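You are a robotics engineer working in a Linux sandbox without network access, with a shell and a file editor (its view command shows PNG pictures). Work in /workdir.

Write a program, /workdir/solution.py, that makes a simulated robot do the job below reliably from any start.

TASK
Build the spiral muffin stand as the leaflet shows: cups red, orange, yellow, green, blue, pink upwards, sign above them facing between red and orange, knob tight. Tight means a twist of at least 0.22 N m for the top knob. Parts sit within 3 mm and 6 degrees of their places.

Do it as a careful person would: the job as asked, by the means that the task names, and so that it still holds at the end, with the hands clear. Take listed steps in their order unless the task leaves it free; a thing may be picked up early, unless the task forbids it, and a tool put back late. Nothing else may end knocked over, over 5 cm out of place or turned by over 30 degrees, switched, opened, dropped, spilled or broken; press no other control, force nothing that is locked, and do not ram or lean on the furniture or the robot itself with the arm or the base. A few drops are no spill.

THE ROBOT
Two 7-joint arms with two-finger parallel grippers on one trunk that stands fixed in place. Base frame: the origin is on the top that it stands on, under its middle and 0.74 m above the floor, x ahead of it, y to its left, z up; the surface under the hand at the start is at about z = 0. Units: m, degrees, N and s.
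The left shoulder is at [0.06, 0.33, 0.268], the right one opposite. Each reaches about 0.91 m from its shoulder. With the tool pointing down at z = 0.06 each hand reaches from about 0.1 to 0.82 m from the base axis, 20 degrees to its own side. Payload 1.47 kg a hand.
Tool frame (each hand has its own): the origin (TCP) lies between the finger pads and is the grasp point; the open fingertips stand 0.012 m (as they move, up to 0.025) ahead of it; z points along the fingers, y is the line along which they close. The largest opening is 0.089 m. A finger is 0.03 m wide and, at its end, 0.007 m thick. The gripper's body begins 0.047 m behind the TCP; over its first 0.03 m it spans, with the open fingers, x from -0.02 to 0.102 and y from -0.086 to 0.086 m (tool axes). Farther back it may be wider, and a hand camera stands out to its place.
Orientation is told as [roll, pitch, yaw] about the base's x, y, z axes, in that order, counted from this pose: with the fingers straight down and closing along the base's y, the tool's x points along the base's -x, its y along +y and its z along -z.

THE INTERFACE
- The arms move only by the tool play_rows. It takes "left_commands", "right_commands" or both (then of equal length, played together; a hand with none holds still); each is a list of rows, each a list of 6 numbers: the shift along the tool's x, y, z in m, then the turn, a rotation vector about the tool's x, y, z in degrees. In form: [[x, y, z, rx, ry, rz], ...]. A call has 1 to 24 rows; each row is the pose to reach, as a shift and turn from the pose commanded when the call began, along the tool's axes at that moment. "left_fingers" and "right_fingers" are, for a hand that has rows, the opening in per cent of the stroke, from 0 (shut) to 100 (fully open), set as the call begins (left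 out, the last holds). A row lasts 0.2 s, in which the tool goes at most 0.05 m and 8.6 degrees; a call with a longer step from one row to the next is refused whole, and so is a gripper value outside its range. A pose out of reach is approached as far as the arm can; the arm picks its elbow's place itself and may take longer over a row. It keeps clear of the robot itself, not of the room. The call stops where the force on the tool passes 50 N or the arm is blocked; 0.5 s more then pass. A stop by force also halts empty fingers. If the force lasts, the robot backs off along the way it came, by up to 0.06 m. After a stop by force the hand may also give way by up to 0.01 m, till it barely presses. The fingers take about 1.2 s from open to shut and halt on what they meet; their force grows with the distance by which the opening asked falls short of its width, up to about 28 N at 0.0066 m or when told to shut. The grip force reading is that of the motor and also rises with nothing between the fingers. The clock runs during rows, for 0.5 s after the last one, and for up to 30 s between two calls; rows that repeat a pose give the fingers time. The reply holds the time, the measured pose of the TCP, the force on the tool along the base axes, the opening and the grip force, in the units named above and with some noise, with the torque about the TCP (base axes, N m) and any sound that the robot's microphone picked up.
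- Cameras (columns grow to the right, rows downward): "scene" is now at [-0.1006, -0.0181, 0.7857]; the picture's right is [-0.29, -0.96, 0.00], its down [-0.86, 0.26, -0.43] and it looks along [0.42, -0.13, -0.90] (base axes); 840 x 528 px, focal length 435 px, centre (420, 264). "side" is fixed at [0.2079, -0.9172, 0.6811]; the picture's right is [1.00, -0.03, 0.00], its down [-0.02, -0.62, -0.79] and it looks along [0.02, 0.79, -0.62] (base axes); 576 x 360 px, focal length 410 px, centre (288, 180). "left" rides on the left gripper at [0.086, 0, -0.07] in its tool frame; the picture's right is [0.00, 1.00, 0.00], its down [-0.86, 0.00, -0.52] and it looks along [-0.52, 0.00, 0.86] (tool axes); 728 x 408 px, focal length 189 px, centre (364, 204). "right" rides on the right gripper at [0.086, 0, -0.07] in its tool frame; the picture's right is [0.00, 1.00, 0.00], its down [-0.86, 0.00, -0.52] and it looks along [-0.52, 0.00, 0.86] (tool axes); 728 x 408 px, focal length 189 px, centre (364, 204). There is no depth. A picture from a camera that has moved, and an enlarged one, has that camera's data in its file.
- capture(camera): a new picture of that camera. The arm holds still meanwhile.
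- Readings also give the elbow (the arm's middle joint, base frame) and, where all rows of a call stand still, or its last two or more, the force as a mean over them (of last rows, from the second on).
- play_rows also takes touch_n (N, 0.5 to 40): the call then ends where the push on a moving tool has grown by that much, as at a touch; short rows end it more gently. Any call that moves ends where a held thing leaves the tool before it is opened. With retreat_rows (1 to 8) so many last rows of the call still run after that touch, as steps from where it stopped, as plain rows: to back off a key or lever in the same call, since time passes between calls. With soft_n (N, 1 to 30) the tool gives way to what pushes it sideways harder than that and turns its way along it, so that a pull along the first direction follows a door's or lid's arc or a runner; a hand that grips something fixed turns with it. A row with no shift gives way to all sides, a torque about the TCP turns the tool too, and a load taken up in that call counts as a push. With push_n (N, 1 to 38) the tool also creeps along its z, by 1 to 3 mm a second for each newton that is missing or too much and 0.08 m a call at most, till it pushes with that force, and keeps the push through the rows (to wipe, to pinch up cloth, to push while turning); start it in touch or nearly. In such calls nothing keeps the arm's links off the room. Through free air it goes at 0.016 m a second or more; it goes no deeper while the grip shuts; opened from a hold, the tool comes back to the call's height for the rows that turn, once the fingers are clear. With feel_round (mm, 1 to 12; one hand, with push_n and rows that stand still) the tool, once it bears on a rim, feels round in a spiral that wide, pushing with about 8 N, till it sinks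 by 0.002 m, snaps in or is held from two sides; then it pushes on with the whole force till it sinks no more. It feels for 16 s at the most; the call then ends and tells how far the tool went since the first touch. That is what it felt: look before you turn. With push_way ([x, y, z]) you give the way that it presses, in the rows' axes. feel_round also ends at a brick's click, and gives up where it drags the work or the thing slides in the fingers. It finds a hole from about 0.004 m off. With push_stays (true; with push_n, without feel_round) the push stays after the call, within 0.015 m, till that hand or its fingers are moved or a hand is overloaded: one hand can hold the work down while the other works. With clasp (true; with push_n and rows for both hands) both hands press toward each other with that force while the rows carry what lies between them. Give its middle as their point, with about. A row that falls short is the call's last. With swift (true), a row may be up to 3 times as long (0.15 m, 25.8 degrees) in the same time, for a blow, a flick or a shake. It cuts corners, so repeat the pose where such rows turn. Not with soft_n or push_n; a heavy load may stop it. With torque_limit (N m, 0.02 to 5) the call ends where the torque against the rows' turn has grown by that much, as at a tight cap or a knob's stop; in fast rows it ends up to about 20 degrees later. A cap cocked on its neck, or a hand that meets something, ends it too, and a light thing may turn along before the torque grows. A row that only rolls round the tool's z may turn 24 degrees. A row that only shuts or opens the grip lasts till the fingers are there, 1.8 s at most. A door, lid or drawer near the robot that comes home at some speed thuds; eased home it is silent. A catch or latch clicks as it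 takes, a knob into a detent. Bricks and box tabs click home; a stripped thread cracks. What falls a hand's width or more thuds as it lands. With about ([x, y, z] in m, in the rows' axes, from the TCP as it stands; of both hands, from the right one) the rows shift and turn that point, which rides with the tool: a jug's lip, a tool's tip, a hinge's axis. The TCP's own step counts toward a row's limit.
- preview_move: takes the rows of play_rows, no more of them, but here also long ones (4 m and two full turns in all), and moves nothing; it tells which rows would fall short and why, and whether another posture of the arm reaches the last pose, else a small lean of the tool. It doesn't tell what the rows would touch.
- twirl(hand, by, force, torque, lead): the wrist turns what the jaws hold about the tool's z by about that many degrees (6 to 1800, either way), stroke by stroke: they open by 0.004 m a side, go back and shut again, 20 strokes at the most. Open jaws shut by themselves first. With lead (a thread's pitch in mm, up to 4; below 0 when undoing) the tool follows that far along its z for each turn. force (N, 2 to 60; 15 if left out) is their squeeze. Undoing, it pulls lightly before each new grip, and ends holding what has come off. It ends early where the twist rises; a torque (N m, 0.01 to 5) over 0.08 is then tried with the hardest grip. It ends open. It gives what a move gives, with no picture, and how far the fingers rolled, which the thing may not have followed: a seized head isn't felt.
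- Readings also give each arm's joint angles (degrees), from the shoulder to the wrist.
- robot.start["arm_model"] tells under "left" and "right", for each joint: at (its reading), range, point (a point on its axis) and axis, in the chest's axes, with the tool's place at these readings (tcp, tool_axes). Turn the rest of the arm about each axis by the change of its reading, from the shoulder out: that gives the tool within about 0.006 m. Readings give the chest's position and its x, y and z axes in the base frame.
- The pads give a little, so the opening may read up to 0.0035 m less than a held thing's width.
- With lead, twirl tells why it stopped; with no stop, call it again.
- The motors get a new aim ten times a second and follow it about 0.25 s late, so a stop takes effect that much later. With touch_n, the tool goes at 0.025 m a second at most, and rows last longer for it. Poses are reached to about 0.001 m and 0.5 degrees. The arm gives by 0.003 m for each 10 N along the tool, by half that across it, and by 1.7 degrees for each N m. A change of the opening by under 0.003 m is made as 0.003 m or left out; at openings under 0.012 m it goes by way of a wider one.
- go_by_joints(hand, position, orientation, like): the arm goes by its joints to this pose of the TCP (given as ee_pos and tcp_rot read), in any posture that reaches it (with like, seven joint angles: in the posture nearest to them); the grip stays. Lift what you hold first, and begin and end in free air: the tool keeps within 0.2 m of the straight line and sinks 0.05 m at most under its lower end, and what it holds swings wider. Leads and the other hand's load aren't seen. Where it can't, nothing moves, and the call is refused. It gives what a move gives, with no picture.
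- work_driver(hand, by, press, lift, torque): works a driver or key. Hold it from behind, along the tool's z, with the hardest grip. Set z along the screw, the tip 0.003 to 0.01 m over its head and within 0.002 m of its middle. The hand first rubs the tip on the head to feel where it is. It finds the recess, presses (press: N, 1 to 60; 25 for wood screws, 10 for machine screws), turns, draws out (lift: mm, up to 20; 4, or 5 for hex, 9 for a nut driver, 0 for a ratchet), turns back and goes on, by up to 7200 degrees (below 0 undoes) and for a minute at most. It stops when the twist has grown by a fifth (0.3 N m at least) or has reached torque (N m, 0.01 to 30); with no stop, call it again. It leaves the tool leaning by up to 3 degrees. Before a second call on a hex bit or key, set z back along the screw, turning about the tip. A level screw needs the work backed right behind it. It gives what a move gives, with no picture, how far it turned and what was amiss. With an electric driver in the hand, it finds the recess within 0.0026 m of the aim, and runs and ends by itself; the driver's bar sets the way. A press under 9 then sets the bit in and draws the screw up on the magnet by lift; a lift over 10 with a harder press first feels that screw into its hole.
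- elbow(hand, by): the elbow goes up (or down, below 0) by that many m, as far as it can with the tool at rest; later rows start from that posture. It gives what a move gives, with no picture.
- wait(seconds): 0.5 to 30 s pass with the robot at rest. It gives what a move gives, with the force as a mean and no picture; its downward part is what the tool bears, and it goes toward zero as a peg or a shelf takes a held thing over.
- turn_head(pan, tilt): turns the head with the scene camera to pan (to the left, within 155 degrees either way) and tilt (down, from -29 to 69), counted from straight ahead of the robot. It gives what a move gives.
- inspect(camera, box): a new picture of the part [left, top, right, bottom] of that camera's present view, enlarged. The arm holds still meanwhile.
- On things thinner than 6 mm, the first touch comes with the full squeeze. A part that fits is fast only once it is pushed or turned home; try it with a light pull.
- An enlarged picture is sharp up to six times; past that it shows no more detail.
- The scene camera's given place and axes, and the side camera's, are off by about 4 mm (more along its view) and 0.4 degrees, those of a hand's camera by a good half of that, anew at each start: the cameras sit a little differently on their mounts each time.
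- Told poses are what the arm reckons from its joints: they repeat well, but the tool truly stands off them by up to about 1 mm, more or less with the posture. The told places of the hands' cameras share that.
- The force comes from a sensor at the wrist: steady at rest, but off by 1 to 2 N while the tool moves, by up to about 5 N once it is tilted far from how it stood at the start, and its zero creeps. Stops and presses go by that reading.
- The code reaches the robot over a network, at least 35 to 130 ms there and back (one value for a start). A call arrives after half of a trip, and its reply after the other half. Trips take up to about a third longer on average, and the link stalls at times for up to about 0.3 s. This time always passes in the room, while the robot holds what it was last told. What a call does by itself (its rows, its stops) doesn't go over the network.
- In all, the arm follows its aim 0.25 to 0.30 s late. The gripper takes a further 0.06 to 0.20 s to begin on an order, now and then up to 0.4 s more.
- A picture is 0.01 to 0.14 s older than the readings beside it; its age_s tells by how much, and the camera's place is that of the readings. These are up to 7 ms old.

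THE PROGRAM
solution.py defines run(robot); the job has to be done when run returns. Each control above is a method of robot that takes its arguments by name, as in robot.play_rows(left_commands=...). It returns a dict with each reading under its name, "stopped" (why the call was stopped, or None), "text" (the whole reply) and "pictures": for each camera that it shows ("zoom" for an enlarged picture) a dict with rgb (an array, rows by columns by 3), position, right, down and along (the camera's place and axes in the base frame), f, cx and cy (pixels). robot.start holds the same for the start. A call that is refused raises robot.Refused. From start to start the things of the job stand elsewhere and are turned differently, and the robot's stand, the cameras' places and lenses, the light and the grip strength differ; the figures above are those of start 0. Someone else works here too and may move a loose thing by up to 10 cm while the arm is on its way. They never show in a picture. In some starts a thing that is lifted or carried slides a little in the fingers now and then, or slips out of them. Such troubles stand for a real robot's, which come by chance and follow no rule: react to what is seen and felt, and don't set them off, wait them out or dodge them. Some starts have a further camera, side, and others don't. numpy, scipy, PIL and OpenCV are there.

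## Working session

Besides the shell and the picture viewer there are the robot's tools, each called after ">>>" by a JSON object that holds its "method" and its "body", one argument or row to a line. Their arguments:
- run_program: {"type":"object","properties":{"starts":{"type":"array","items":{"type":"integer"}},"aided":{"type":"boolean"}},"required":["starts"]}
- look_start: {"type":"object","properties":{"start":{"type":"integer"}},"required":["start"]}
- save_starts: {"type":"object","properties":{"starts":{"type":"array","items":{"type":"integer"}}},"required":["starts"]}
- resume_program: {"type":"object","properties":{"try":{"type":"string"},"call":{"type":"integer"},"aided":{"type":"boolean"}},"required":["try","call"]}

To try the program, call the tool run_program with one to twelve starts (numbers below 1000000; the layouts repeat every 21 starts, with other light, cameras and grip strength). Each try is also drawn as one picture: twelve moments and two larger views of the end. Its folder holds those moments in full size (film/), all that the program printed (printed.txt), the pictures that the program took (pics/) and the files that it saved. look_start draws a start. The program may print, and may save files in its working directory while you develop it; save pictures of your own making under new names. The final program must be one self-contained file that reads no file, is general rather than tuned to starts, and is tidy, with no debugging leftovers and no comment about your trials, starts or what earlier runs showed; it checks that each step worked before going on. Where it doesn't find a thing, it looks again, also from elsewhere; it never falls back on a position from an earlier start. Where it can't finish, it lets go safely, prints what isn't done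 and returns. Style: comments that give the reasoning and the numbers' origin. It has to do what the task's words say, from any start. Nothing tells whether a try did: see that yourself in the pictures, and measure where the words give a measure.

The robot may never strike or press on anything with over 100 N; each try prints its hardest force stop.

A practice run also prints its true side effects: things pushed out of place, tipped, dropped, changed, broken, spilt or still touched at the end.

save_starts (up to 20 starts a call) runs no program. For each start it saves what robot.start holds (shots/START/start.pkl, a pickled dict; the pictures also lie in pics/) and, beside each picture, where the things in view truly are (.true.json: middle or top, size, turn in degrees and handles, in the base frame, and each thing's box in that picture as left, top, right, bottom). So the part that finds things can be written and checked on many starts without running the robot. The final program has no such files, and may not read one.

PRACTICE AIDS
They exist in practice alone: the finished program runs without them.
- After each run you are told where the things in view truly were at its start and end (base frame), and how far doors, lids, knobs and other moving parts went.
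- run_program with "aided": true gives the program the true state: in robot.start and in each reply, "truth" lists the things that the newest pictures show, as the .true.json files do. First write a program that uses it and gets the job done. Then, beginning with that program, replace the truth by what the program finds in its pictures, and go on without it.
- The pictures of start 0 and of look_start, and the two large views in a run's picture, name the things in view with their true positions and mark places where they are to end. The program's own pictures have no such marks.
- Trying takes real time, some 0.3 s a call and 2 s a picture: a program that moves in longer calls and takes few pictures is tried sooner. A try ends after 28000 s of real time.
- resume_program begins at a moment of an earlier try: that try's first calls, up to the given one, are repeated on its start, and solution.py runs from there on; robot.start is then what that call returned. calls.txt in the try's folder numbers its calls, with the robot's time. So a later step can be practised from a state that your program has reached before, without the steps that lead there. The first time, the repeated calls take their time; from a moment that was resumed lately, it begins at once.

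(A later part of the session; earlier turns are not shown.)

```bash
cd /workdir; cat src/f_view.py src/f_yfind.py src/g_rig.py
```

```text
# ---------------------------------------------------------------------------------------------
# Pictures. Colours count as logarithms (lightness, red over green, yellow over blue) and against
# the table's wood, so that neither a camera's brightness nor its cast matters.
# ---------------------------------------------------------------------------------------------
MIX = np.float32([[1 / 3, 1 / 3, 1 / 3], [1, -1, 0], [0.5, 0.5, -1]])
TINTS = [  # medians of each material, some also under glare; brass counts as yellow
    ("wood", 0, 0, 0), ("cream", 0.55, -0.18, -0.29), ("grey", 0, -0.26, -0.39), ("black", -0.65, -0.27, -0.38),
    ("yellow", -0.1, 0.01, 0.55), ("yellow", -0.6, 0.17, 0.6), ("orange", -0.3, 0.36, 0.62),
    ("red", -0.2, 0.58, 0.04), ("red", 0, 0.36, -0.08), ("pink", 0.1, 0.28, -0.32),
    ("green", -0.3, -0.62, -0.15), ("green", 0, -0.47, -0.22), ("blue", 0, -0.45, -0.85)]
TINT_WEIGHTS = np.float32([0.35, 1.6, 1.0])  # shade changes lightness most, and red over green least


def sample(image, pixels):
    """The image at a two-dimensional array of pixel positions."""
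    return cv2.remap(image, pixels.astype(np.float32), None, cv2.INTER_LINEAR, borderMode=cv2.BORDER_REPLICATE)


class View:
    def __init__(self, picture, camera, mount=np.zeros(6), wood=None):
        self.camera, self.rgb = camera, picture["rgb"]
        self.smooth = cv2.GaussianBlur(self.rgb.astype(np.float32) + 10, (0, 0), 1.2)
        self.colours = cv2.transform(np.log(self.smooth), MIX)
        self.size = np.array(self.rgb.shape[1::-1])
        self.f, self.centre = picture["f"], np.array([picture["cx"], picture["cy"]]) - 0.5
        axes = np.c_[picture["right"], picture["down"], picture["along"]]
        self.told = pose_of(picture["position"], Rotation.from_matrix(axes).as_matrix())
        self.pose = self.told @ nudge(mount)
        self.blockers, self.balls = [], np.empty((0, 6))  # shapes with their poses; the robot's links
        self.tool, self.fields, self.sightings = None, {}, {}
        self.wood = self.find_wood() if wood is None else wood

    def from_tool(self):
        """A hand's view in its tool's frame, in which the fingers and their load stand still."""
        own = copy.copy(self)
        own.pose, own.balls = inverse(self.tool) @ self.pose, self.balls[:0]
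        own.blockers = [(shape, inverse(self.tool) @ pose) for shape, pose in self.blockers]
        return own

    def pixels(self, local):
        return self.centre + self.f * local[..., :2] / np.maximum(local[..., 2:], 1e-4)

    def project(self, points):
        return self.pixels(apply(inverse(self.pose), points))

    def scale(self, point):
        """Pixels to a metre at that point."""
        return self.f / max(apply(inverse(self.pose), point)[2], 0.02)

    def sees(self, points, blockers=()):
        pixels, eye = self.project(points), self.pose[:3, 3]
        seen = ((pixels > 3) & (pixels < self.size - 4)).all(1)
        for shape, pose in [*self.blockers, *blockers]:
            seen[seen] = ~shape.hides(apply(inverse(pose), points[seen]), apply(inverse(pose), eye))
        if len(self.balls):
            sight, centres = points[seen] - eye, self.balls[:, :3] - eye
            along, length = unit(sight) @ centres.T, np.linalg.norm(sight, axis=1, keepdims=True)
            crossed = (centres ** 2).sum(1) - along ** 2 < self.balls[:, 5] ** 2
            seen[seen] = ~(crossed & (along > 0) & (along < length)).any(1)
        return seen

    def edges(self, shape, pose):
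        """The shape's edge points in view (own frame), their pixels, and the edges' normals there."""
        points, tangents = shape.edges(apply(inverse(pose), self.pose[:3, 3]))
        seen = self.sees(apply(pose, points))
        points, tangents = points[seen], tangents[seen]
        pixels = self.project(apply(pose, points))
        along = unit(self.project(apply(pose, points + 1e-4 * tangents)) - pixels)
        return points, pixels, along[:, ::-1] * (-1, 1)

    def match(self, pixels, normals, reach):
        """Along each normal, within reach: the offset to the likeliest edge, and its steepness."""
        steps = np.arange(-reach - 2, reach + 3.0)
        across, aside = pixels[:, None] + steps[:, None] * normals[:, None], (normals[:, ::-1] * (2, -2))[:, None]
        profile = sum(sample(self.smooth, across + side * aside) for side in (-1, 0, 1))
        profile = profile / profile.mean(1, keepdims=True) @ MIX.T  # a logarithm would draw edges to their dark side
        slope = np.linalg.norm(profile[:, 2:] - profile[:, :-2], axis=2) / 2
        before, here, after, steps = slope[:, :-2], slope[:, 1:-1], slope[:, 2:], steps[2:-2]
        worth = np.sqrt(here * (here >= before) * (here > after)) * np.exp(-0.7 * (steps / reach) ** 2)
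        best = np.arange(len(worth)), worth.argmax(1)
        top = 0.5 * (before - after)[best] / np.minimum((before - 2 * here + after)[best], -1e-9)
        return steps[best[1]] + top.clip(-0.5, 0.5), here[best] * (worth[best] > 0)

    def field(self, shrink):
        """The picture's edges at a smaller size: for each pixel the cosine and sine of twice their
        direction, fading for slopes under 0.04 a pixel, which the wood's grain stays below."""
        if shrink not in self.fields:
            small = cv2.GaussianBlur(self.colours, (0, 0), 0.8 * shrink - 0.7)[::shrink, ::shrink]
            down, right = np.gradient(small, axis=(0, 1))
            twice = np.dstack([(right ** 2 - down ** 2).sum(2), 2 * (right * down).sum(2)])
            self.fields[shrink] = twice / ((right ** 2 + down ** 2).sum(2, keepdims=True) + 0.04 ** 2)
        return self.fields[shrink]

    def find_wood(self):
        """The colour of the table's middle, from what is brownish there."""
        grid = np.mgrid[0.1:0.5:0.01, -0.6:0.6:0.01, 0:1].reshape(3, -1).T
        colours = sample(self.colours, self.project(grid[self.sees(grid)])[None])[0]
        return np.median(colours[(np.abs(colours[:, 1:] - (0.21, 0.42)) < (0.14, 0.25)).all(1)], 0)

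    def tints(self):
        """Each pixel's material. The wood's sheen and shade are followed across the picture."""
        known = np.float32([tint[1:] for tint in TINTS])
        colours = self.colours - self.wood
        for _ in range(2):
            bare = np.exp(-(((colours * TINT_WEIGHTS)[::8, ::8] / 0.14) ** 2).sum(2, keepdims=True))
            drift = cv2.GaussianBlur(np.dstack([colours[::8, ::8] * bare, bare]), (0, 0), 5)
            colours = colours - cv2.resize(drift[..., :3] / (drift[..., 3:] + 0.03), tuple(self.size))
        nearest = (colours @ (known * TINT_WEIGHTS ** 2).T - ((known * TINT_WEIGHTS) ** 2).sum(1) / 2).argmax(2)
        return nearest.astype(np.uint8)

    def painted(self, paints, points):
        """For each point: 1 where the picture shows one of these materials."""
        table = np.float32([tint[0] in paints for tint in TINTS])
        pixels = self.project(points).round().astype(int)
        inside = ((pixels >= 0) & (pixels < self.size)).all(-1)
        columns, rows = np.moveaxis(pixels.clip(0, self.size - 1), -1, 0)
        return table[self.tints[rows, columns]] * inside

    def shows(self, part):
        """The share of the part that is in view."""
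        return self.sees(apply(part.pose, part.kind.shape.points[::5])).mean()


def search(view, shape, poses, reach, step, plane=np.eye(3)[:2]):
    """Shifts each pose within reach along the plane's two axes. Gives the one at which the
    shape's edges lie best on the picture's, after its score, which runs up to 1."""
    shrink = int(max(1, round(view.scale(poses[0][:3, 3]) * step / 1.5)))
    field = view.field(shrink)
    steps = np.linspace(-reach, reach, 2 * int(reach / step) + 1)
    shifts = np.array(list(itertools.product(steps, steps))) @ plane
    best = 0.0, poses[0]
    for pose in poses:
        points, _, normals = view.edges(shape, pose)
        if len(points) >= 20:
            keep = np.linspace(0, len(points) - 1, min(len(points), 200)).astype(int)
            (cos, sin), pixels = normals[keep].T, view.project(apply(pose, points[keep]) + shifts[:, None])
            scores = (sample(field, pixels / shrink) * np.c_[cos ** 2 - sin ** 2, 2 * cos * sin]).sum(2).mean(1)
            best = max(best, (scores.max(), shifted(pose, shifts[scores.argmax()])), key=lambda pair: pair[0])
    return best


def refine(views, shape, pose, play, reach=0.002, mount_play=np.zeros(6)):
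    """Fits a shape to the edges in the views. play tells how far its shift and turn may be off
    (0 keeps one as it is), mount_play the same for the camera's mount. Gives the pose and the
    change of the mount."""
    play, change = np.r_[play, mount_play], np.zeros(12)
    free = np.flatnonzero(play)

    def relative(view, change):
        return inverse(view.pose @ nudge(change[6:])) @ pose @ nudge(change[:6])

    for narrowing in (1, 1, 0.6, 0.35, 0.2, 0.1, 0.1):
        normal, pull = np.eye(len(free)), -change[free] / play[free]
        for view in views:
            points, pixels, normals = view.edges(shape, view.pose @ relative(view, change))
            if not len(points):
                continue
            window = max(3, int(narrowing * reach * view.scale(apply(pose, points.mean(0)))))
            offsets, slopes = view.match(pixels, normals, window)
            moved = [view.pixels(apply(relative(view, change + 0.01 * play * (np.arange(12) == i)), points)) for i in free]
            rates = 100 * ((np.array(moved) - pixels) * normals).sum(2).T
            # Faint and far-off edges count little. Neighbours along an edge err together, so
            # each counts as good to 3 pixels only.
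            weights = slopes ** 2 / (slopes ** 2 + 0.03 ** 2) / (1 + (offsets / (0.35 * window)) ** 2) / 3 ** 2
            normal += rates.T @ (weights[:, None] * rates)
            pull += rates.T @ (weights * offsets)
        change[free] += play[free] * np.linalg.solve(normal, pull)
    return pose @ nudge(change[:6]), change[6:]


def support(view, shape, pose):
    """The share of a shape's edges that the picture has too, within 0.2 mm or two pixels. A true
    fit gets 0.5 to 1; bare wood gives about 0.15."""
    points, pixels, normals = view.edges(shape, pose)
    if len(points) < 10:
        return 0.0
    window = max(3, int(0.0003 * view.scale(apply(pose, points.mean(0)))))
    offsets, slopes = view.match(pixels, normals, window)
    return np.mean((slopes > 0.015) & (np.abs(offsets) < 0.6 * window))


def on_table(kind, shift, angle):
    """The play of a thing that stands flat."""
    return np.array([shift, shift, 0, 0, 0, angle if kind.period else 0])


def paints_of(name):
    """The materials that a thing shows. Glare makes dark things look paler, and brass mirrors the red tin."""
    special = {"foot": ("grey", "cream", "black"), "arm": ("cream",), "sign": ("black", "grey")}
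    return special.get(name, (name.split()[0],) if name.split()[0] in COLOURS else ("yellow", "orange", "red"))


RING = heading(np.arange(0, 360, 30.0))


@functools.cache
def probes_of(kind):
    """Points on a kind's top, and points on the table 9 mm outside it."""
    tops = np.concatenate([RING * 0.7 * r + (x, y, h) for x, y, r, h in kind.bulk]) / 1000
    margin = np.concatenate([RING * (r + 9) + (x, y, 0) for x, y, r, _ in kind.bulk]) / 1000
    return tops, margin[gap_to(margin[:, None], Part("", kind, np.eye(4)).solids()).min(1) > 0.007]


def likeness(view, part):
    """How well a view bears out a part on the table: its edges lie on the picture's, it has its
    colour, and bare table lies round it. True parts score 0.6 to 0.95."""
    kind, pose, (tops, margin) = part.kind, part.pose, probes_of(part.kind)
    margin = apply(pose, margin[~kind.shape.hides(margin, apply(inverse(pose), view.pose[:3, 3]))])
    bare = view.painted(["wood"], margin[view.sees(margin)])
    shares = view.painted(paints_of(part.name), apply(pose, tops)).mean(), bare.sum() / (len(bare) + 1), view.shows(part)
    score = search(view, kind.shape, [pose], 0, 0.0015)[0] * np.prod(np.minimum(1, np.divide(shares, (0.6, 0.65, 0.8))))
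    if kind in (THICK, THIN, KNOB, ARM):
        # A hole, a third darker than its rim or more, tells a collar from the knob and a hub from a peg.
        middle, rim = (np.median(sample(view.colours, view.project(apply(pose, RING * r + kind.height * UP))[None])[0, :, 0])
                       for r in (0.003, 0.0115))
        score *= 1 if (rim - middle > 0.2) == (kind is not KNOB) else 0.5
    return score


def spot(view, name):
    """All that might be the named thing, standing on the table, as (score, part). Patches of its
    colour propose places, and its edges settle them."""
    kind, paints, cell, found = KIT[name], paints_of(name), 0.003, []
    radius, (tops, margin) = kind.bulk[0][2] / 1000, probes_of(kind)
    grid = np.moveaxis(np.mgrid[-0.1:0.8:cell, -0.95:0.95:cell, 0:1], 0, -1)[:, :, 0]
    patch = np.float32(ndimage.binary_fill_holes(view.painted(paints, grid + 0.7 * kind.height * UP)))
    patch = cv2.GaussianBlur(patch, (0, 0), 0.6 * radius / cell)
    around = cv2.GaussianBlur(view.painted(["wood"], grid), (0, 0), (radius + 0.015) / cell)
    seeds = grid[(patch == ndimage.maximum_filter(patch, int(radius / cell))) & (patch > 0.3) & (around > 0.25)]
    turns = np.arange(0, kind.period or 1, 6.0 if kind.period > 60 else 20.0)
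    for seed in seeds[view.sees(seeds + kind.height * UP)]:
        poses = np.array([upright(*seed, yaw) for yaw in turns])
        shares = view.painted(paints, carry(poses, tops)).mean(1) * view.painted(["wood"], carry(poses, margin)).mean(1)
        if shares.max() > 0.2:
            score, pose = search(view, kind.shape, poses[shares > shares.max() - 0.2], 0.008 + 0.3 * radius, 0.0015)
            if score > 0.25:
                part = Part(name, kind, refine([view], kind.shape, pose, on_table(kind, 0.005, 10), 0.004)[0])
                found.append((likeness(view, part), part))
    return found


def take_stock(views, names):
    """Finds the named things (a name may repeat) on the table; those not seen are left out.
    All views that show a place vote on it, and the likeliest thing takes it."""
    ranked, found, names = [], [], list(names)
    for name in sorted(set(names)):
        for view in views:
            if name not in view.sightings:
                view.sightings[name] = spot(view, name)
        sightings = [view.sightings[name] for view in views]
        for score, part in itertools.chain(*sightings):
            votes = [max([vote for vote, other in seen if apart(other.pose, part.pose) < 0.015], default=0)
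                     for view, seen in zip(views, sightings) if view.shows(part) > 0.8]
            ranked.append((np.mean(votes + [score]), part))
    for score, part in sorted(ranked, key=lambda pair: -pair[0]):
        overlaps = any(gap_to(part.solids()[:, None, :3], other.solids()).min() < 0.002 for other in found)
        if score > 0.45 and part.name in names and not overlaps:
            found.append(part)
            names.remove(part.name)
    return found


def map_clutter(views, parts):
    """The heights of what is not known by its shape: wherever no view shows bare table, something
    as tall as the leaflet may stand. A wall runs right behind the table; at its ends the arms may
    overhang it by 0.2 m."""
    grid = np.moveaxis(np.mgrid[:CELLS[0], :CELLS[1], :1], 0, -1)[:, :, 0] * CELL + CORNER + (CELL / 2, CELL / 2, 0)
    bare, seen = np.zeros((2,) + CELLS[:2], bool)
    large = [(part.kind.shape, part.pose) for part in parts if part.kind in (TIN, FOOT)]
    for view in views:
        shown = view.sees(grid.reshape(-1, 3), large).reshape(seen.shape)
        bare |= ndimage.binary_opening(shown & (view.painted(["wood"], grid) > 0), np.ones((2, 2)))
        seen |= shown
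    for part in parts:
        bare |= gap_to(grid[:, :, None], part.solids()).min(2) < 0.015
    x, y = grid[:, 0, 0], grid[0, :, 1]
    along = y[bare[(x > 0) & (x < 0.5)].sum(0) > 15]  # the table: rows and columns with 0.15 m of wood
    depth = x[bare[:, (y > along[0]) & (y < along[-1])].sum(1) > 15][-1]
    on_it = (x > 0)[:, None] & (y > along[0] + 0.03) & (y < along[-1] - 0.03)
    covered = ndimage.binary_opening(seen & ~bare & on_it, np.ones((5, 5)))
    heights = TALLEST * ndimage.binary_closing(covered, np.ones((7, 7)))  # some print looks like wood
    heights[x > depth] = heights[:, (y < along[0] - 0.2) | (y > along[-1] + 0.2)] = np.inf
    return heights


# ---------------------------------------------------------------------------------------------
# The robot's controls and readings, in terms of poses.
# ---------------------------------------------------------------------------------------------
class Trouble(Exception):
    """A step did not work out; it may be tried again in another way."""


class Rig:
    def __init__(self, robot):
        self.robot, self.state = robot, dict(robot.start)
        chest = np.array(robot.start["chest position"])
        self.arms = {hand: Arm(robot.start["arm_model"][hand], chest) for hand in HANDS}
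        self.lenses = {camera: View(picture, camera) for camera, picture in robot.start["pictures"].items()}
        self.eyes = {hand: inverse(self.tool(hand)) @ self.lenses[hand].told for hand in HANDS}
        self.mounts = {camera: np.zeros(6) for camera in self.lenses}  # errors of the told places

    def call(self, control, **arguments):
        """Gives the reason why the call was stopped, or None."""
        try:
            self.state.update({"stopped": None, **getattr(self.robot, control)(**arguments)})
        except self.robot.Refused as refusal:
            raise Trouble(f"{control} was refused: {refusal}") from None
        return self.state["stopped"]

    def tool(self, hand):
        return pose_of(self.state[hand + "_ee_pos"], turn("xyz", self.state[hand + "_tcp_rot"]) @ TOOL_DOWN)

    def joints(self, hand):
        return np.array(self.state[hand + "_joint angles"])

    def width(self, hand):
        return self.state[hand + "_width"]

    def opening(self, hand):
        return round(self.width(hand), 3)

    def force(self, hand):
        return np.array(self.state[hand + "_wrist_force"])

    def rows(self, hand, target, step):
        """A straight line of rows. They count from the commanded pose; reckoning them from the
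        measured one takes out the arm's steady error."""
        change = change_of(inverse(self.tool(hand)) @ target)
        count = int(np.ceil(max(np.linalg.norm(change[:3]) / step, np.linalg.norm(change[3:]) / 6, 1e-6)))
        return np.linspace(0, change, min(count, 23) + 1)[1:].tolist()

    def glide(self, hand, target, step=0.025, **options):
        rows = self.rows(hand, target, step)
        return self.call("play_rows", **{hand + "_commands": rows + rows[-1:]}, **options)

    def reaches(self, hand, target):
        self.call("preview_move", **{hand + "_commands": self.rows(hand, target, 0.025)})
        return "fall short" not in self.state["text"]

    def jaws(self, hand, opening):
        self.call("play_rows", **{hand + "_commands": [[0.0] * 6], hand + "_fingers": min(100.0, 100 * opening / STROKE)})

    def swing(self, hand, start, goal):
        """Goes straight in joint angles, in pieces so short that the tool's way is nearly straight
        too. Tells whether the arm took up the postures that were asked."""
        tools = self.arms[hand].frames(np.linspace(start, goal, 3))[:, 7]
        if np.linalg.norm(tools[1, :3, 3] - tools[::2, :3, 3].mean(0)) > 0.04 or np.abs(goal - start).max() > 150:
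            middle = max((start + share * (goal - start) for share in (0.5, 0.42, 0.58, 0.35, 0.65)),
                         key=lambda joints: min(abs(joints[1]), BENT))
            return self.swing(hand, start, middle) and self.swing(hand, middle, goal)
        angles = Rotation.from_matrix(tools[2, :3, :3] @ TOOL_DOWN).as_euler("xyz", degrees=True)
        try:
            stop = self.call("go_by_joints", hand=hand, position=tools[2, :3, 3].tolist(),
                             orientation=angles.tolist(), like=goal.tolist())
        except Trouble:
            trace("   REFUSED swing", hand, start.round(), goal.round())
            return False
        trace_swing(hand, goal, self.joints(hand))
        if stop:
            raise Trouble(f"the {hand} arm was stopped on its way: {stop}")
        return np.abs(self.joints(hand) - goal).max() < 10

    def photo(self, camera, points=None, margin=0.0):
        """A new picture; a hand's can be enlarged till it just shows these points with a margin."""
        lens = self.lenses[camera]
        if points is None:
            self.call("capture", camera=camera)
            return View(self.state["pictures"][camera], camera, self.mounts[camera], lens.wood)
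        local = apply(inverse(self.tool(camera) @ self.eyes[camera]), np.atleast_2d(points))
        # Things look larger towards the edge of a wide picture; detail ends at six times.
        border = margin * lens.f * np.linalg.norm(local, axis=1, keepdims=True) / local[:, 2:] ** 2
        low, high = (lens.pixels(local) - border).min(0), (lens.pixels(local) + border).max(0)
        half = np.clip(max((high - low) / lens.size), 1 / 6, 1) * lens.size / 2
        middle = ((low + high) / 2).clip(half, lens.size - half)
        self.call("inspect", camera=camera, box=np.r_[middle - half, middle + half].round().astype(int).tolist())
        return View(self.state["pictures"]["zoom"], camera, self.mounts[camera], lens.wood)
```

```bash
cd /workdir; cat src/h_eyes.py src/i_plan.py
```

```text
# ---------------------------------------------------------------------------------------------
# Getting about and looking: one arm moves at a time, while the other rests out of the way.
# ---------------------------------------------------------------------------------------------
class Scout:
    def __init__(self, robot):
        self.rig = Rig(robot)
        self.room = Room(self.rig)
        self.stand = []  # the foot, its post, and what has been put on it
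        self.calibrated = set()  # the hands that have measured the stand where it now stands
        self.wide_views = []
        self.watched = None  # the arms' joint angles at the last look at the stand

    def look(self, camera, points=None, margin=0.0, blockers=()):
        """A picture that knows what the robot and these parts hide."""
        view = self.rig.photo(camera, points, margin)
        balls = [self.room.trunk]
        for hand in HANDS:
            links, own = self.room.body(hand, self.rig.joints(hand))
            balls += [links] if hand == camera else [links, own]
        balls = np.concatenate(balls)
        view.balls = balls[gap_to(view.pose[:3, 3], balls) > 0.02]
        view.blockers = [(part.kind.shape, part.pose) for part in blockers]
        if camera in HANDS:
            view.tool = self.rig.tool(camera)
            view.blockers.append((hand_shape(self.rig.opening(camera)), view.tool))
        return view

    def move_stand(self, pose):
        change = pose @ inverse(self.stand[0].pose)
        for part in self.stand:
            part.pose = change @ part.pose

    def watch_stand(self):
        """The stand is the one tall thing that someone may move, so the head looks for it before
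        and after each swing of an arm. That camera is good to about 12 mm."""
        joints = np.r_[self.rig.joints("left"), self.rig.joints("right")]
        if self.watched is not None and np.abs(joints - self.watched).max() < 1:
            return
        self.watched = joints
        view, foot = self.look("scene"), self.stand[0]
        shape = Group(self.stand, foot.pose)
        here = search(view, shape, [foot.pose], 0.012, 0.002)[0]
        pose = search(view, shape, [foot.pose], 0.12, 0.003)[1]
        there, pose = search(view, shape, [pose], 0.004, 0.002)
        trace_watch(view, shape, foot.pose, pose, here, there)
        if there > max(0.4, here + 0.15):
            self.move_stand(pose)
            self.calibrated.clear()
            raise Trouble("the stand has been moved")

    def travel(self, hand, joints, load=None):
        self.watch_stand()
        self.rest(OTHER[hand])
        self.follow_route(hand, joints, load)
        self.watch_stand()

    def follow_route(self, hand, joints, load=None):
        """Where the robot refuses a swing, or takes up another posture than was asked, the way is
        planned anew from there with a wider berth."""
        berth = 0.01
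        for _ in range(4):
            route = self.room.now().route(hand, self.rig.joints(hand), joints, self.rig.opening(hand), load, berth)
            trace("route", hand, None if route is None else route.round().astype(int).tolist())
            if route is not None:
                if all(self.rig.swing(hand, *ends) for ends in zip(route, route[1:])):
                    return
                berth += 0.01
        raise Trouble(f"the {hand} arm found no free way")

    def rest(self, hand):
        if np.abs(self.rig.joints(hand) - self.room.rests[hand]).max() > 10:
            self.follow_route(hand, self.room.rests[hand])

    def choose_rests(self, shunned=None):
        """Each arm rests folded upright, swivelled as far as it can from the middle and the stand,
        or with its shoulder as far as it can from the shunned part."""
        self.room.rests = dict(self.room.rests)
        for hand, arm in self.rig.arms.items():
            joints = np.array([(swivel, -20, 0, 55, 0, 145, 0) for swivel in np.arange(-150.0, 151, 15)])
            frames = arm.frames(joints)
            balls = arm.balls(frames)[:, arm.links > 0, :2]
            space = np.minimum(np.linalg.norm(balls - self.stand[0].pose[:2, 3], axis=2), np.abs(balls[..., 1]) + 0.1).min(1)
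            if shunned:
                space = 0.3 * space + np.linalg.norm(balls - shunned.pose[:2, 3], axis=2).min(1)
            clear = np.minimum(self.room.hand_gaps(hand, frames[:, 7], STROKE, None)[0], self.room.link_gaps(hand, joints, STROKE)[0])
            self.room.rests[hand] = joints[np.argmax(space + 10 * clear.clip(None, 0.035) - np.abs(joints[:, 0]) / 10000)]

    def place_camera(self, hand, eyes, axes):
        """Brings the hand's camera to whichever of these places, each with its tool axes, is easiest."""
        tools = np.array([pose_of(eye - turned @ self.rig.eyes[hand][:3, 3], turned) for eye, turned in zip(eyes, axes)])
        costs, entries = self.room.visits(hand, tools, 0.0, self.rig.opening(hand))
        costs += np.abs(entries - self.rig.joints(hand)).sum(1) / 1000
        if np.isfinite(costs.min()):
            self.travel(hand, entries[costs.argmin()])
        return np.isfinite(costs.min())

    def first_look(self):
        """Finds the foot and all that is tall before the arms swing anywhere. The hands start above
        the post's height; they go higher still and tip their cameras towards the far side. While
        something is missing, the head and the hands turn to either side and look again."""
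        rig, (pan, tilt), names = self.rig, self.rig.state["head pan, tilt"], ["foot", "red tin", "green tin"]
        for aside in (0, 25, -25):
            for hand in HANDS:
                x, y, z = rig.tool(hand)[:3, 3]
                rig.glide(hand, pose_of((min(x, 0.36), y, max(z, 0.42)), turn("z", aside) @ turn("y", 20) @ TOOL_DOWN))
            if aside:
                rig.call("turn_head", pan=pan + aside, tilt=tilt)
            self.wide_views += [self.look(camera) for camera in (*HANDS, "scene")]
            found = take_stock(self.wide_views, names)
            if len(found) == len(names):
                break
        if aside:
            rig.call("turn_head", pan=pan, tilt=tilt)
        for foot in (part for part in found if part.kind is FOOT):
            self.stand = [foot, Part("post", POST, foot.pose)]
        if not self.stand:
            raise Trouble("the foot is not to be seen")
        self.room.parts = found + self.stand[1:]
        self.room.set_clutter(map_clutter(self.wide_views, found))

    def calibrate(self, hand):
        """Looks at the post from three sides, from above and from close by. Only the right mount of
        the camera makes the views agree: the near tip tells its shift, and the far foot its turn."""
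        foot, far, near = self.stand[0], [], []
        towards = np.degrees(np.arctan2(*(foot.pose[:2, 3] - self.rig.arms[hand].shoulder[:2])[::-1]))
        for side in (-100, 0, 100):
            ways = towards + side + np.array([0, -15, 15, -30, 30, -45, 45])
            for views, tilt, eye, (height, radius) in ((far, 0, (0.09, 0.39), (0.17, 0.085)), (near, 30, (0.11, 0.34), (0.22, 0.03))):
                axes = [turn("z", way) @ turn("y", -tilt) @ TOOL_DOWN for way in ways]
                if self.place_camera(hand, foot.pose[:3, 3] - eye[0] * heading(ways) + eye[1] * UP, axes):
                    views.append(self.look(hand, foot.pose[:3, 3] + height * UP, radius))
        if len(far) < 2:
            raise Trouble(f"the {hand} camera can't get round the post")
        pose, stand, upper = foot.pose, Group(self.stand, foot.pose), Group(self.stand[1:], foot.pose)
        mount_play = np.array([0.002, 0.002, 0.003, 0.2, 0.2, 0.2])  # as the robot's data tell
        for views, shape, reach in ((far, FOOT.shape, 0.012), (far, stand, 0.003), (far + near, stand, 0.003), (far + near, stand, 0.0015)):
            pose, change = refine(views, shape, pose, on_table(POST, 0.01, 5), reach, mount_play)
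            for view in far + near:
                view.pose = view.pose @ nudge(change)
            if shape is FOOT.shape:
                turns = [pose @ upright(0, 0, 0, angle) for angle in range(-30, 30, 3)]
                pose = max(turns, key=lambda turned: sum(search(view, upper, [turned], 0.003, 0.0007)[0] for view in far + near))
        supports = [support(view, stand, pose) for view in views]
        trace("calibrate", hand, pose, np.array(supports), change_of(inverse(far[0].told) @ far[0].pose))
        trace_fit("calibrate", views, stand, pose)
        if min(supports) < 0.3:
            raise Trouble("the views of the post do not agree")
        self.rig.mounts[hand] = change_of(inverse(far[0].told) @ far[0].pose)
        self.move_stand(pose)
        self.calibrated.add(hand)

    def survey(self, names):
        """Finds the named parts from half a metre up: over both halves of the table, and from
        further places for as long as one is missing."""
        tins = [part for part in self.room.parts if part.kind is TIN]
        middle = np.mean([tin.pose[1, 3] for tin in tins]) if len(tins) == 2 else 0.0
        places = [(0.27, 0.22), (0.27, -0.22), (0.1, -0.45), (0.1, 0.45), (0.1, 0.15), (0.1, -0.15),
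                  (0.45, -0.2), (0.45, 0.2), (0.3, 0.5), (0.3, -0.5)]
        axes = [turn("z", yaw) @ turn("y", 15) @ TOOL_DOWN for yaw in (0, 20, -20, 160, 180, 200)]
        views, found, mapping = [], [], len(self.stand) == 2
        for count, (x, y) in enumerate(places):
            eye = np.array([x, middle + y, 0.52])
            hand = HANDS[int((y if count < 2 else eye[1]) < 0)]
            if hand not in self.calibrated:
                self.calibrate(hand)
            if self.place_camera(hand, [eye] * len(axes), axes):
                views.append(self.look(hand, eye * (1, 1, 0), 0.29, self.stand[1:]))
                if mapping and count < 2:
                    self.wide_views.append(self.look(hand))
            if count:
                found = take_stock(views, names)
                if len(found) == len(names):
                    break
        self.room.parts = tins + self.stand + found
        trace_stock(found, names, views)
        if mapping:
            self.room.set_clutter(map_clutter(self.wide_views, self.room.parts))


# ---------------------------------------------------------------------------------------------
# Planning: which hand takes which part with which grip.
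# ---------------------------------------------------------------------------------------------
LIFT = 0.055  # the straight way over a part on the table: enough to clear the others
HOVER = POST_TIP + 0.06  # a part's underside comes to the stand at this height
SLANT = 38  # what goes far down the post is held at this tilt, so that the post passes the gripper's body


def leaflet():
    """The steps: each part's name and its pose on the foot, with x along the lowest arm."""
    arms = [upright(0, 0, FOOT_TOP + THICK.height + i * ARM.height, 60 * i) for i in range(6)]
    top = arms[-1][2, 3] + ARM.height
    return [("thick collar", upright(0, 0, FOOT_TOP, 0)), *(("arm", pose) for pose in arms),
            *((colour + " cup", pose @ upright(PEG_OUT, 0, PEG_SEAT, 0)) for colour, pose in zip(COLOURS, arms)),
            ("sign", upright(0, 0, top, 30)), ("thin collar", upright(0, 0, top + SIGN.height, 0)),
            ("knob", upright(0, 0, top + SIGN.height + THIN.height, 0))]


STEPS = leaflet()
TURNS = {name: index for index, (name, _) in enumerate(STEPS)}  # the last step that needs each name


@functools.cache
def grips_of(kind):
    """The ways to hold a kind: rows of azimuth, tilt and whether it suits the stand; the tool's
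    poses; and the part's outline in the tool's frame. An arm's bar must not point at the camera,
    and the sign is held across its face."""
    azimuths = {ARM: range(-150, 151, 10), ARM_END: (0, 180), SIGN: (90, 270)}.get(kind, range(0, 360, 15))
    for_stand, for_table = {THICK: ((SLANT,), (0, 20)), ARM: ((SLANT,), (0, 20)), ARM_END: ((), (0, 10, -10)), CUP: ((0, 20, -20), (SLANT,)),
                            SIGN: ((0, 15, -15, 30), (-30,)), KNOB: ((0,), (20,)), THIN: ((0,), (10, -10))}[kind]
    grips = np.array([(azimuth, tilt, tilt in for_stand) for tilt in for_stand + for_table for azimuth in azimuths])
    grasps = np.array([grasp_of(kind, *grip[:2]) for grip in grips])
    return grips, grasps, np.array([apply(inverse(grasp), kind.shape.points[::8]) for grasp in grasps])


def opening_for(kind):
    return round(kind.width + 0.016, 3)


def stands_on_table(pose):
    return pose[2, 3] < FOOT_TOP / 2


@dataclass
class Plan:
    cost: float
    hand: str
    part: Part
    kind: Kind  # tells how it is held
    spin: float  # turns the part's frame, by one of its symmetries, to suit the grasp
    grasp: np.ndarray
    fetch_joints: np.ndarray
    place_joints: np.ndarray
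    target: np.ndarray
    rests: dict


@dataclass
class Access:
    """For each hand and grip: the cost of coming down to a part at this pose, and the joint angles to begin with."""
    kind: Kind
    pose: np.ndarray
    rests: dict
    costs: np.ndarray
    joints: np.ndarray

    def __bool__(self):
        return bool(np.isfinite(self.costs).any())


def pair(part, fetching, placing, extra=0.0):
    """The easiest plan that joins these two accesses with one grip, or None."""
    kind, (grips, grasps, _) = fetching.kind, grips_of(fetching.kind)
    spins = grips[:, None, 0] - grips[:, 0]
    same = (grips[:, None, 1] == grips[:, 1]) & (spins % (kind.period or 1) == 0)
    costs = fetching.costs[:, :, None] + placing.costs[:, None] + np.where(same, np.abs(grips[:, 1]) / 100, np.inf)
    costs += np.abs(fetching.joints[:, :, None] - placing.joints[:, None]).sum(3) / 1000 + extra
    side, i, j = best = np.unravel_index(costs.argmin(), costs.shape)
    if np.isinf(costs[best]):
        return None
    return Plan(costs[best], HANDS[side], part, kind, spins[i, j], grasps[j],
                fetching.joints[side, i], placing.joints[side, j], placing.pose, fetching.rests)


def cheapest(plans):
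    return min(filter(None, plans), key=lambda plan: plan.cost, default=None)


class Planner(Scout):
    @property
    def done(self):
        """How many steps are done."""
        return max(len(self.stand) - 2, 0)

    @property
    def loose(self):
        return [part for part in self.room.parts if part.kind is not TIN and part not in self.stand]

    @contextlib.contextmanager
    def foreseen(self, count, gone=(), yaw=0):
        """Within this the room is as it will be after that many steps, without the parts that are gone."""
        real, frame = (self.room.parts, self.stand), self.stand[0].pose @ upright(0, 0, 0, yaw)
        coming = [Part(name, KIT[name], frame @ place) for name, place in STEPS[self.done:count]]
        self.room.parts, self.stand = [part for part in real[0] if part not in gone] + coming, real[1] + coming
        try:
            yield frame
        finally:
            self.room.parts, self.stand = real

    def bearers(self, pose):
        """What of the stand a part at that pose touches, or slides along."""
        if stands_on_table(pose):
            return []
        if apart(pose, self.stand[0].pose) < PEG_OUT / 2:
            return [self.stand[1], [part for part in self.stand if part.kind not in (CUP, POST)][-1]]
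        arms = [part for part in self.stand if part.kind is ARM]
        return [min(arms, key=lambda arm: abs(arm.pose[2, 3] + PEG_SEAT - pose[2, 3]))]

    def access(self, kind, pose, spared=(), any_grip=False):
        grips, grasps, loads = grips_of(kind)
        tried = (grips[:, 2] > 0) | any_grip
        rise = LIFT if stands_on_table(pose) else HOVER - pose[2, 3]
        access = Access(kind, pose, self.room.rests, np.full((2, len(grips)), np.inf), np.zeros((2, len(grips), 7)))
        for side, hand in enumerate(HANDS):
            access.costs[side, tried], access.joints[side, tried] = self.room.visits(
                hand, pose @ grasps[tried], rise, opening_for(kind), loads[tried], [*spared, *self.bearers(pose)])
        return access

    def fetchings(self, part):
        """All accesses to a loose part, with any grip."""
        kinds = (ARM, ARM_END) if part.kind is ARM else (part.kind,)
        return filter(None, (self.access(kind, part.pose, [part], any_grip=True) for kind in kinds))

    def direct(self, parts, step):
        """The easiest way to take one of these like parts to its place on the stand in one grip, or None."""
        placing = self.access(parts[0].kind, self.stand[0].pose @ STEPS[step][1], parts[:len(parts) == 1])
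        return cheapest(pair(part, self.access(part.kind, part.pose, [part]), placing) for part in parts if placing)

    def somehow(self, planning, parts, step):
        """Plans with the arms at their usual rests, and failing that with them turned away from a part."""
        for shunned in (None, *parts) if parts else ():
            self.choose_rests(shunned)
            plan = planning([shunned] if shunned else parts, step)
            if plan:
                return plan
        return None

    def cramped(self, parts, count, limit, gone=()):
        """Those of the parts that would cost more than the limit to take after that many steps."""
        self.choose_rests()
        found = []
        for part in (part for part in parts if apart(part.pose, self.stand[0].pose) < 0.3):
            with self.foreseen(count, [*gone, *(other for other in self.loose if TURNS[other.name] < TURNS[part.name])]):
                if not any(fetching.costs.min() < limit for fetching in self.fetchings(part)):
                    found.append(part)
        return found

    def free_places(self, kind):
        """Poses on the table with room all round, the roomiest first, and those in front before those aside."""
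        places = np.array([upright(x, y, 0, yaw) for x in np.arange(0.16, 0.58, 0.04) for y in np.arange(-0.52, 0.53, 0.04)
                           for yaw in range(0, 360, 60 if kind.period > 60 else 360)])
        solids, middle = Part("", kind, np.eye(4)).solids(), self.stand[0].pose[:2, 3]
        around = np.r_[self.room.solids(), self.room.trunk, [(*middle, 0, PEG_OUT + 0.06, 0, 0)]] + (0, 0, 0, 0.03, 0.3, 0)
        centres = carry(places, solids[:, :3])
        gaps = np.minimum(least_gap(centres, solids[:, 3], around), self.room.clutter_gap(centres, solids[:, 3] + 0.03))
        order = np.argsort(0.1 * np.hypot(places[:, 0, 3] - 0.33, places[:, 1, 3]) - gaps)
        return places[order[gaps[order] > -0.015]]

    def detour(self, parts, step):
        """A plan that takes one of the parts to a place on the table from which it can go onto the
        stand at that step, or None."""
        kind, plans = parts[0].kind, []
        fetchings = [(part, fetching) for part in parts for fetching in self.fetchings(part)]
        with self.foreseen(step, parts) as frame:
            placing = self.access(kind, frame @ STEPS[step][1])
        for count, place in enumerate(self.free_places(kind)[:150] if placing and fetchings else ()):
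            with self.foreseen(step):
                onward = pair(parts[0], self.access(kind, place), placing)
            if onward:
                plans += [pair(part, fetching, self.access(fetching.kind, place, any_grip=True), onward.cost)
                          for part, fetching in fetchings]
            if any(plans) and count >= 10:
                break
        return cheapest(plans)

    def choose_spiral(self):
        """The lowest arm may point along any of the post's six flats. Takes the one that leaves the
        hands most room for the cups and the sign, and turns the foot's frame to it."""
        costs = {yaw: [] for yaw in range(0, 360, 60)}
        for yaw, (step, (name, place)) in itertools.product(costs, enumerate(STEPS)):
            if KIT[name] in (CUP, SIGN):
                with self.foreseen(step, self.loose, yaw) as frame:
                    costs[yaw].append(min(self.access(KIT[name], frame @ place).costs.min(), 100))
        trace("spiral", np.round(list(costs.values()), 1).tolist())
        self.move_stand(self.stand[0].pose @ upright(0, 0, 0, min(costs, key=lambda yaw: np.square(costs[yaw]).sum())))

    def best_move(self):
        """The plan for the next part. Of the arms, those go first that the growing stand would shut
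        in; any other part that it would shut in is moved out beforehand."""
        step, name = self.done, STEPS[self.done][0]
        parts = [part for part in self.loose if part.name == name]
        if not parts:
            raise Trouble(f"the {name} is not to be seen")
        urgent = self.cramped(parts, TURNS[name], 2) if len(parts) > 1 else []
        plan = self.somehow(self.direct, urgent, step) or self.somehow(self.direct, parts, step)
        if plan:
            for part in self.cramped([part for part in self.loose if part is not plan.part], step + 1, 4, [plan.part]):
                detour = self.somehow(self.detour, [part], step + 1 if part.kind is ARM else TURNS[part.name])
                if detour:
                    return detour
        plan = plan or self.somehow(self.detour, urgent, step) or self.somehow(self.detour, parts, step)
        if not plan:
            raise Trouble(f"no hand can take the {name} to its place")
        return plan

    def next_move(self):
        """The best move for which the arm also finds a way with the part in its hand."""
        for _ in range(6):
            plan = self.best_move()
            room, load = copy.copy(self.room), apply(inverse(plan.grasp), plan.kind.shape.points[::8])
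            room.parts, room.rests = [part for part in room.parts if part is not plan.part], plan.rests
            if room.route(plan.hand, plan.fetch_joints, plan.place_joints, opening_for(plan.kind), load) is not None:
                return plan
            self.room.barred[plan.hand].append(plan.part.pose @ upright(0, 0, 0, plan.spin) @ plan.grasp)
        raise Trouble(f"no way was found for the {plan.part.name}")
```

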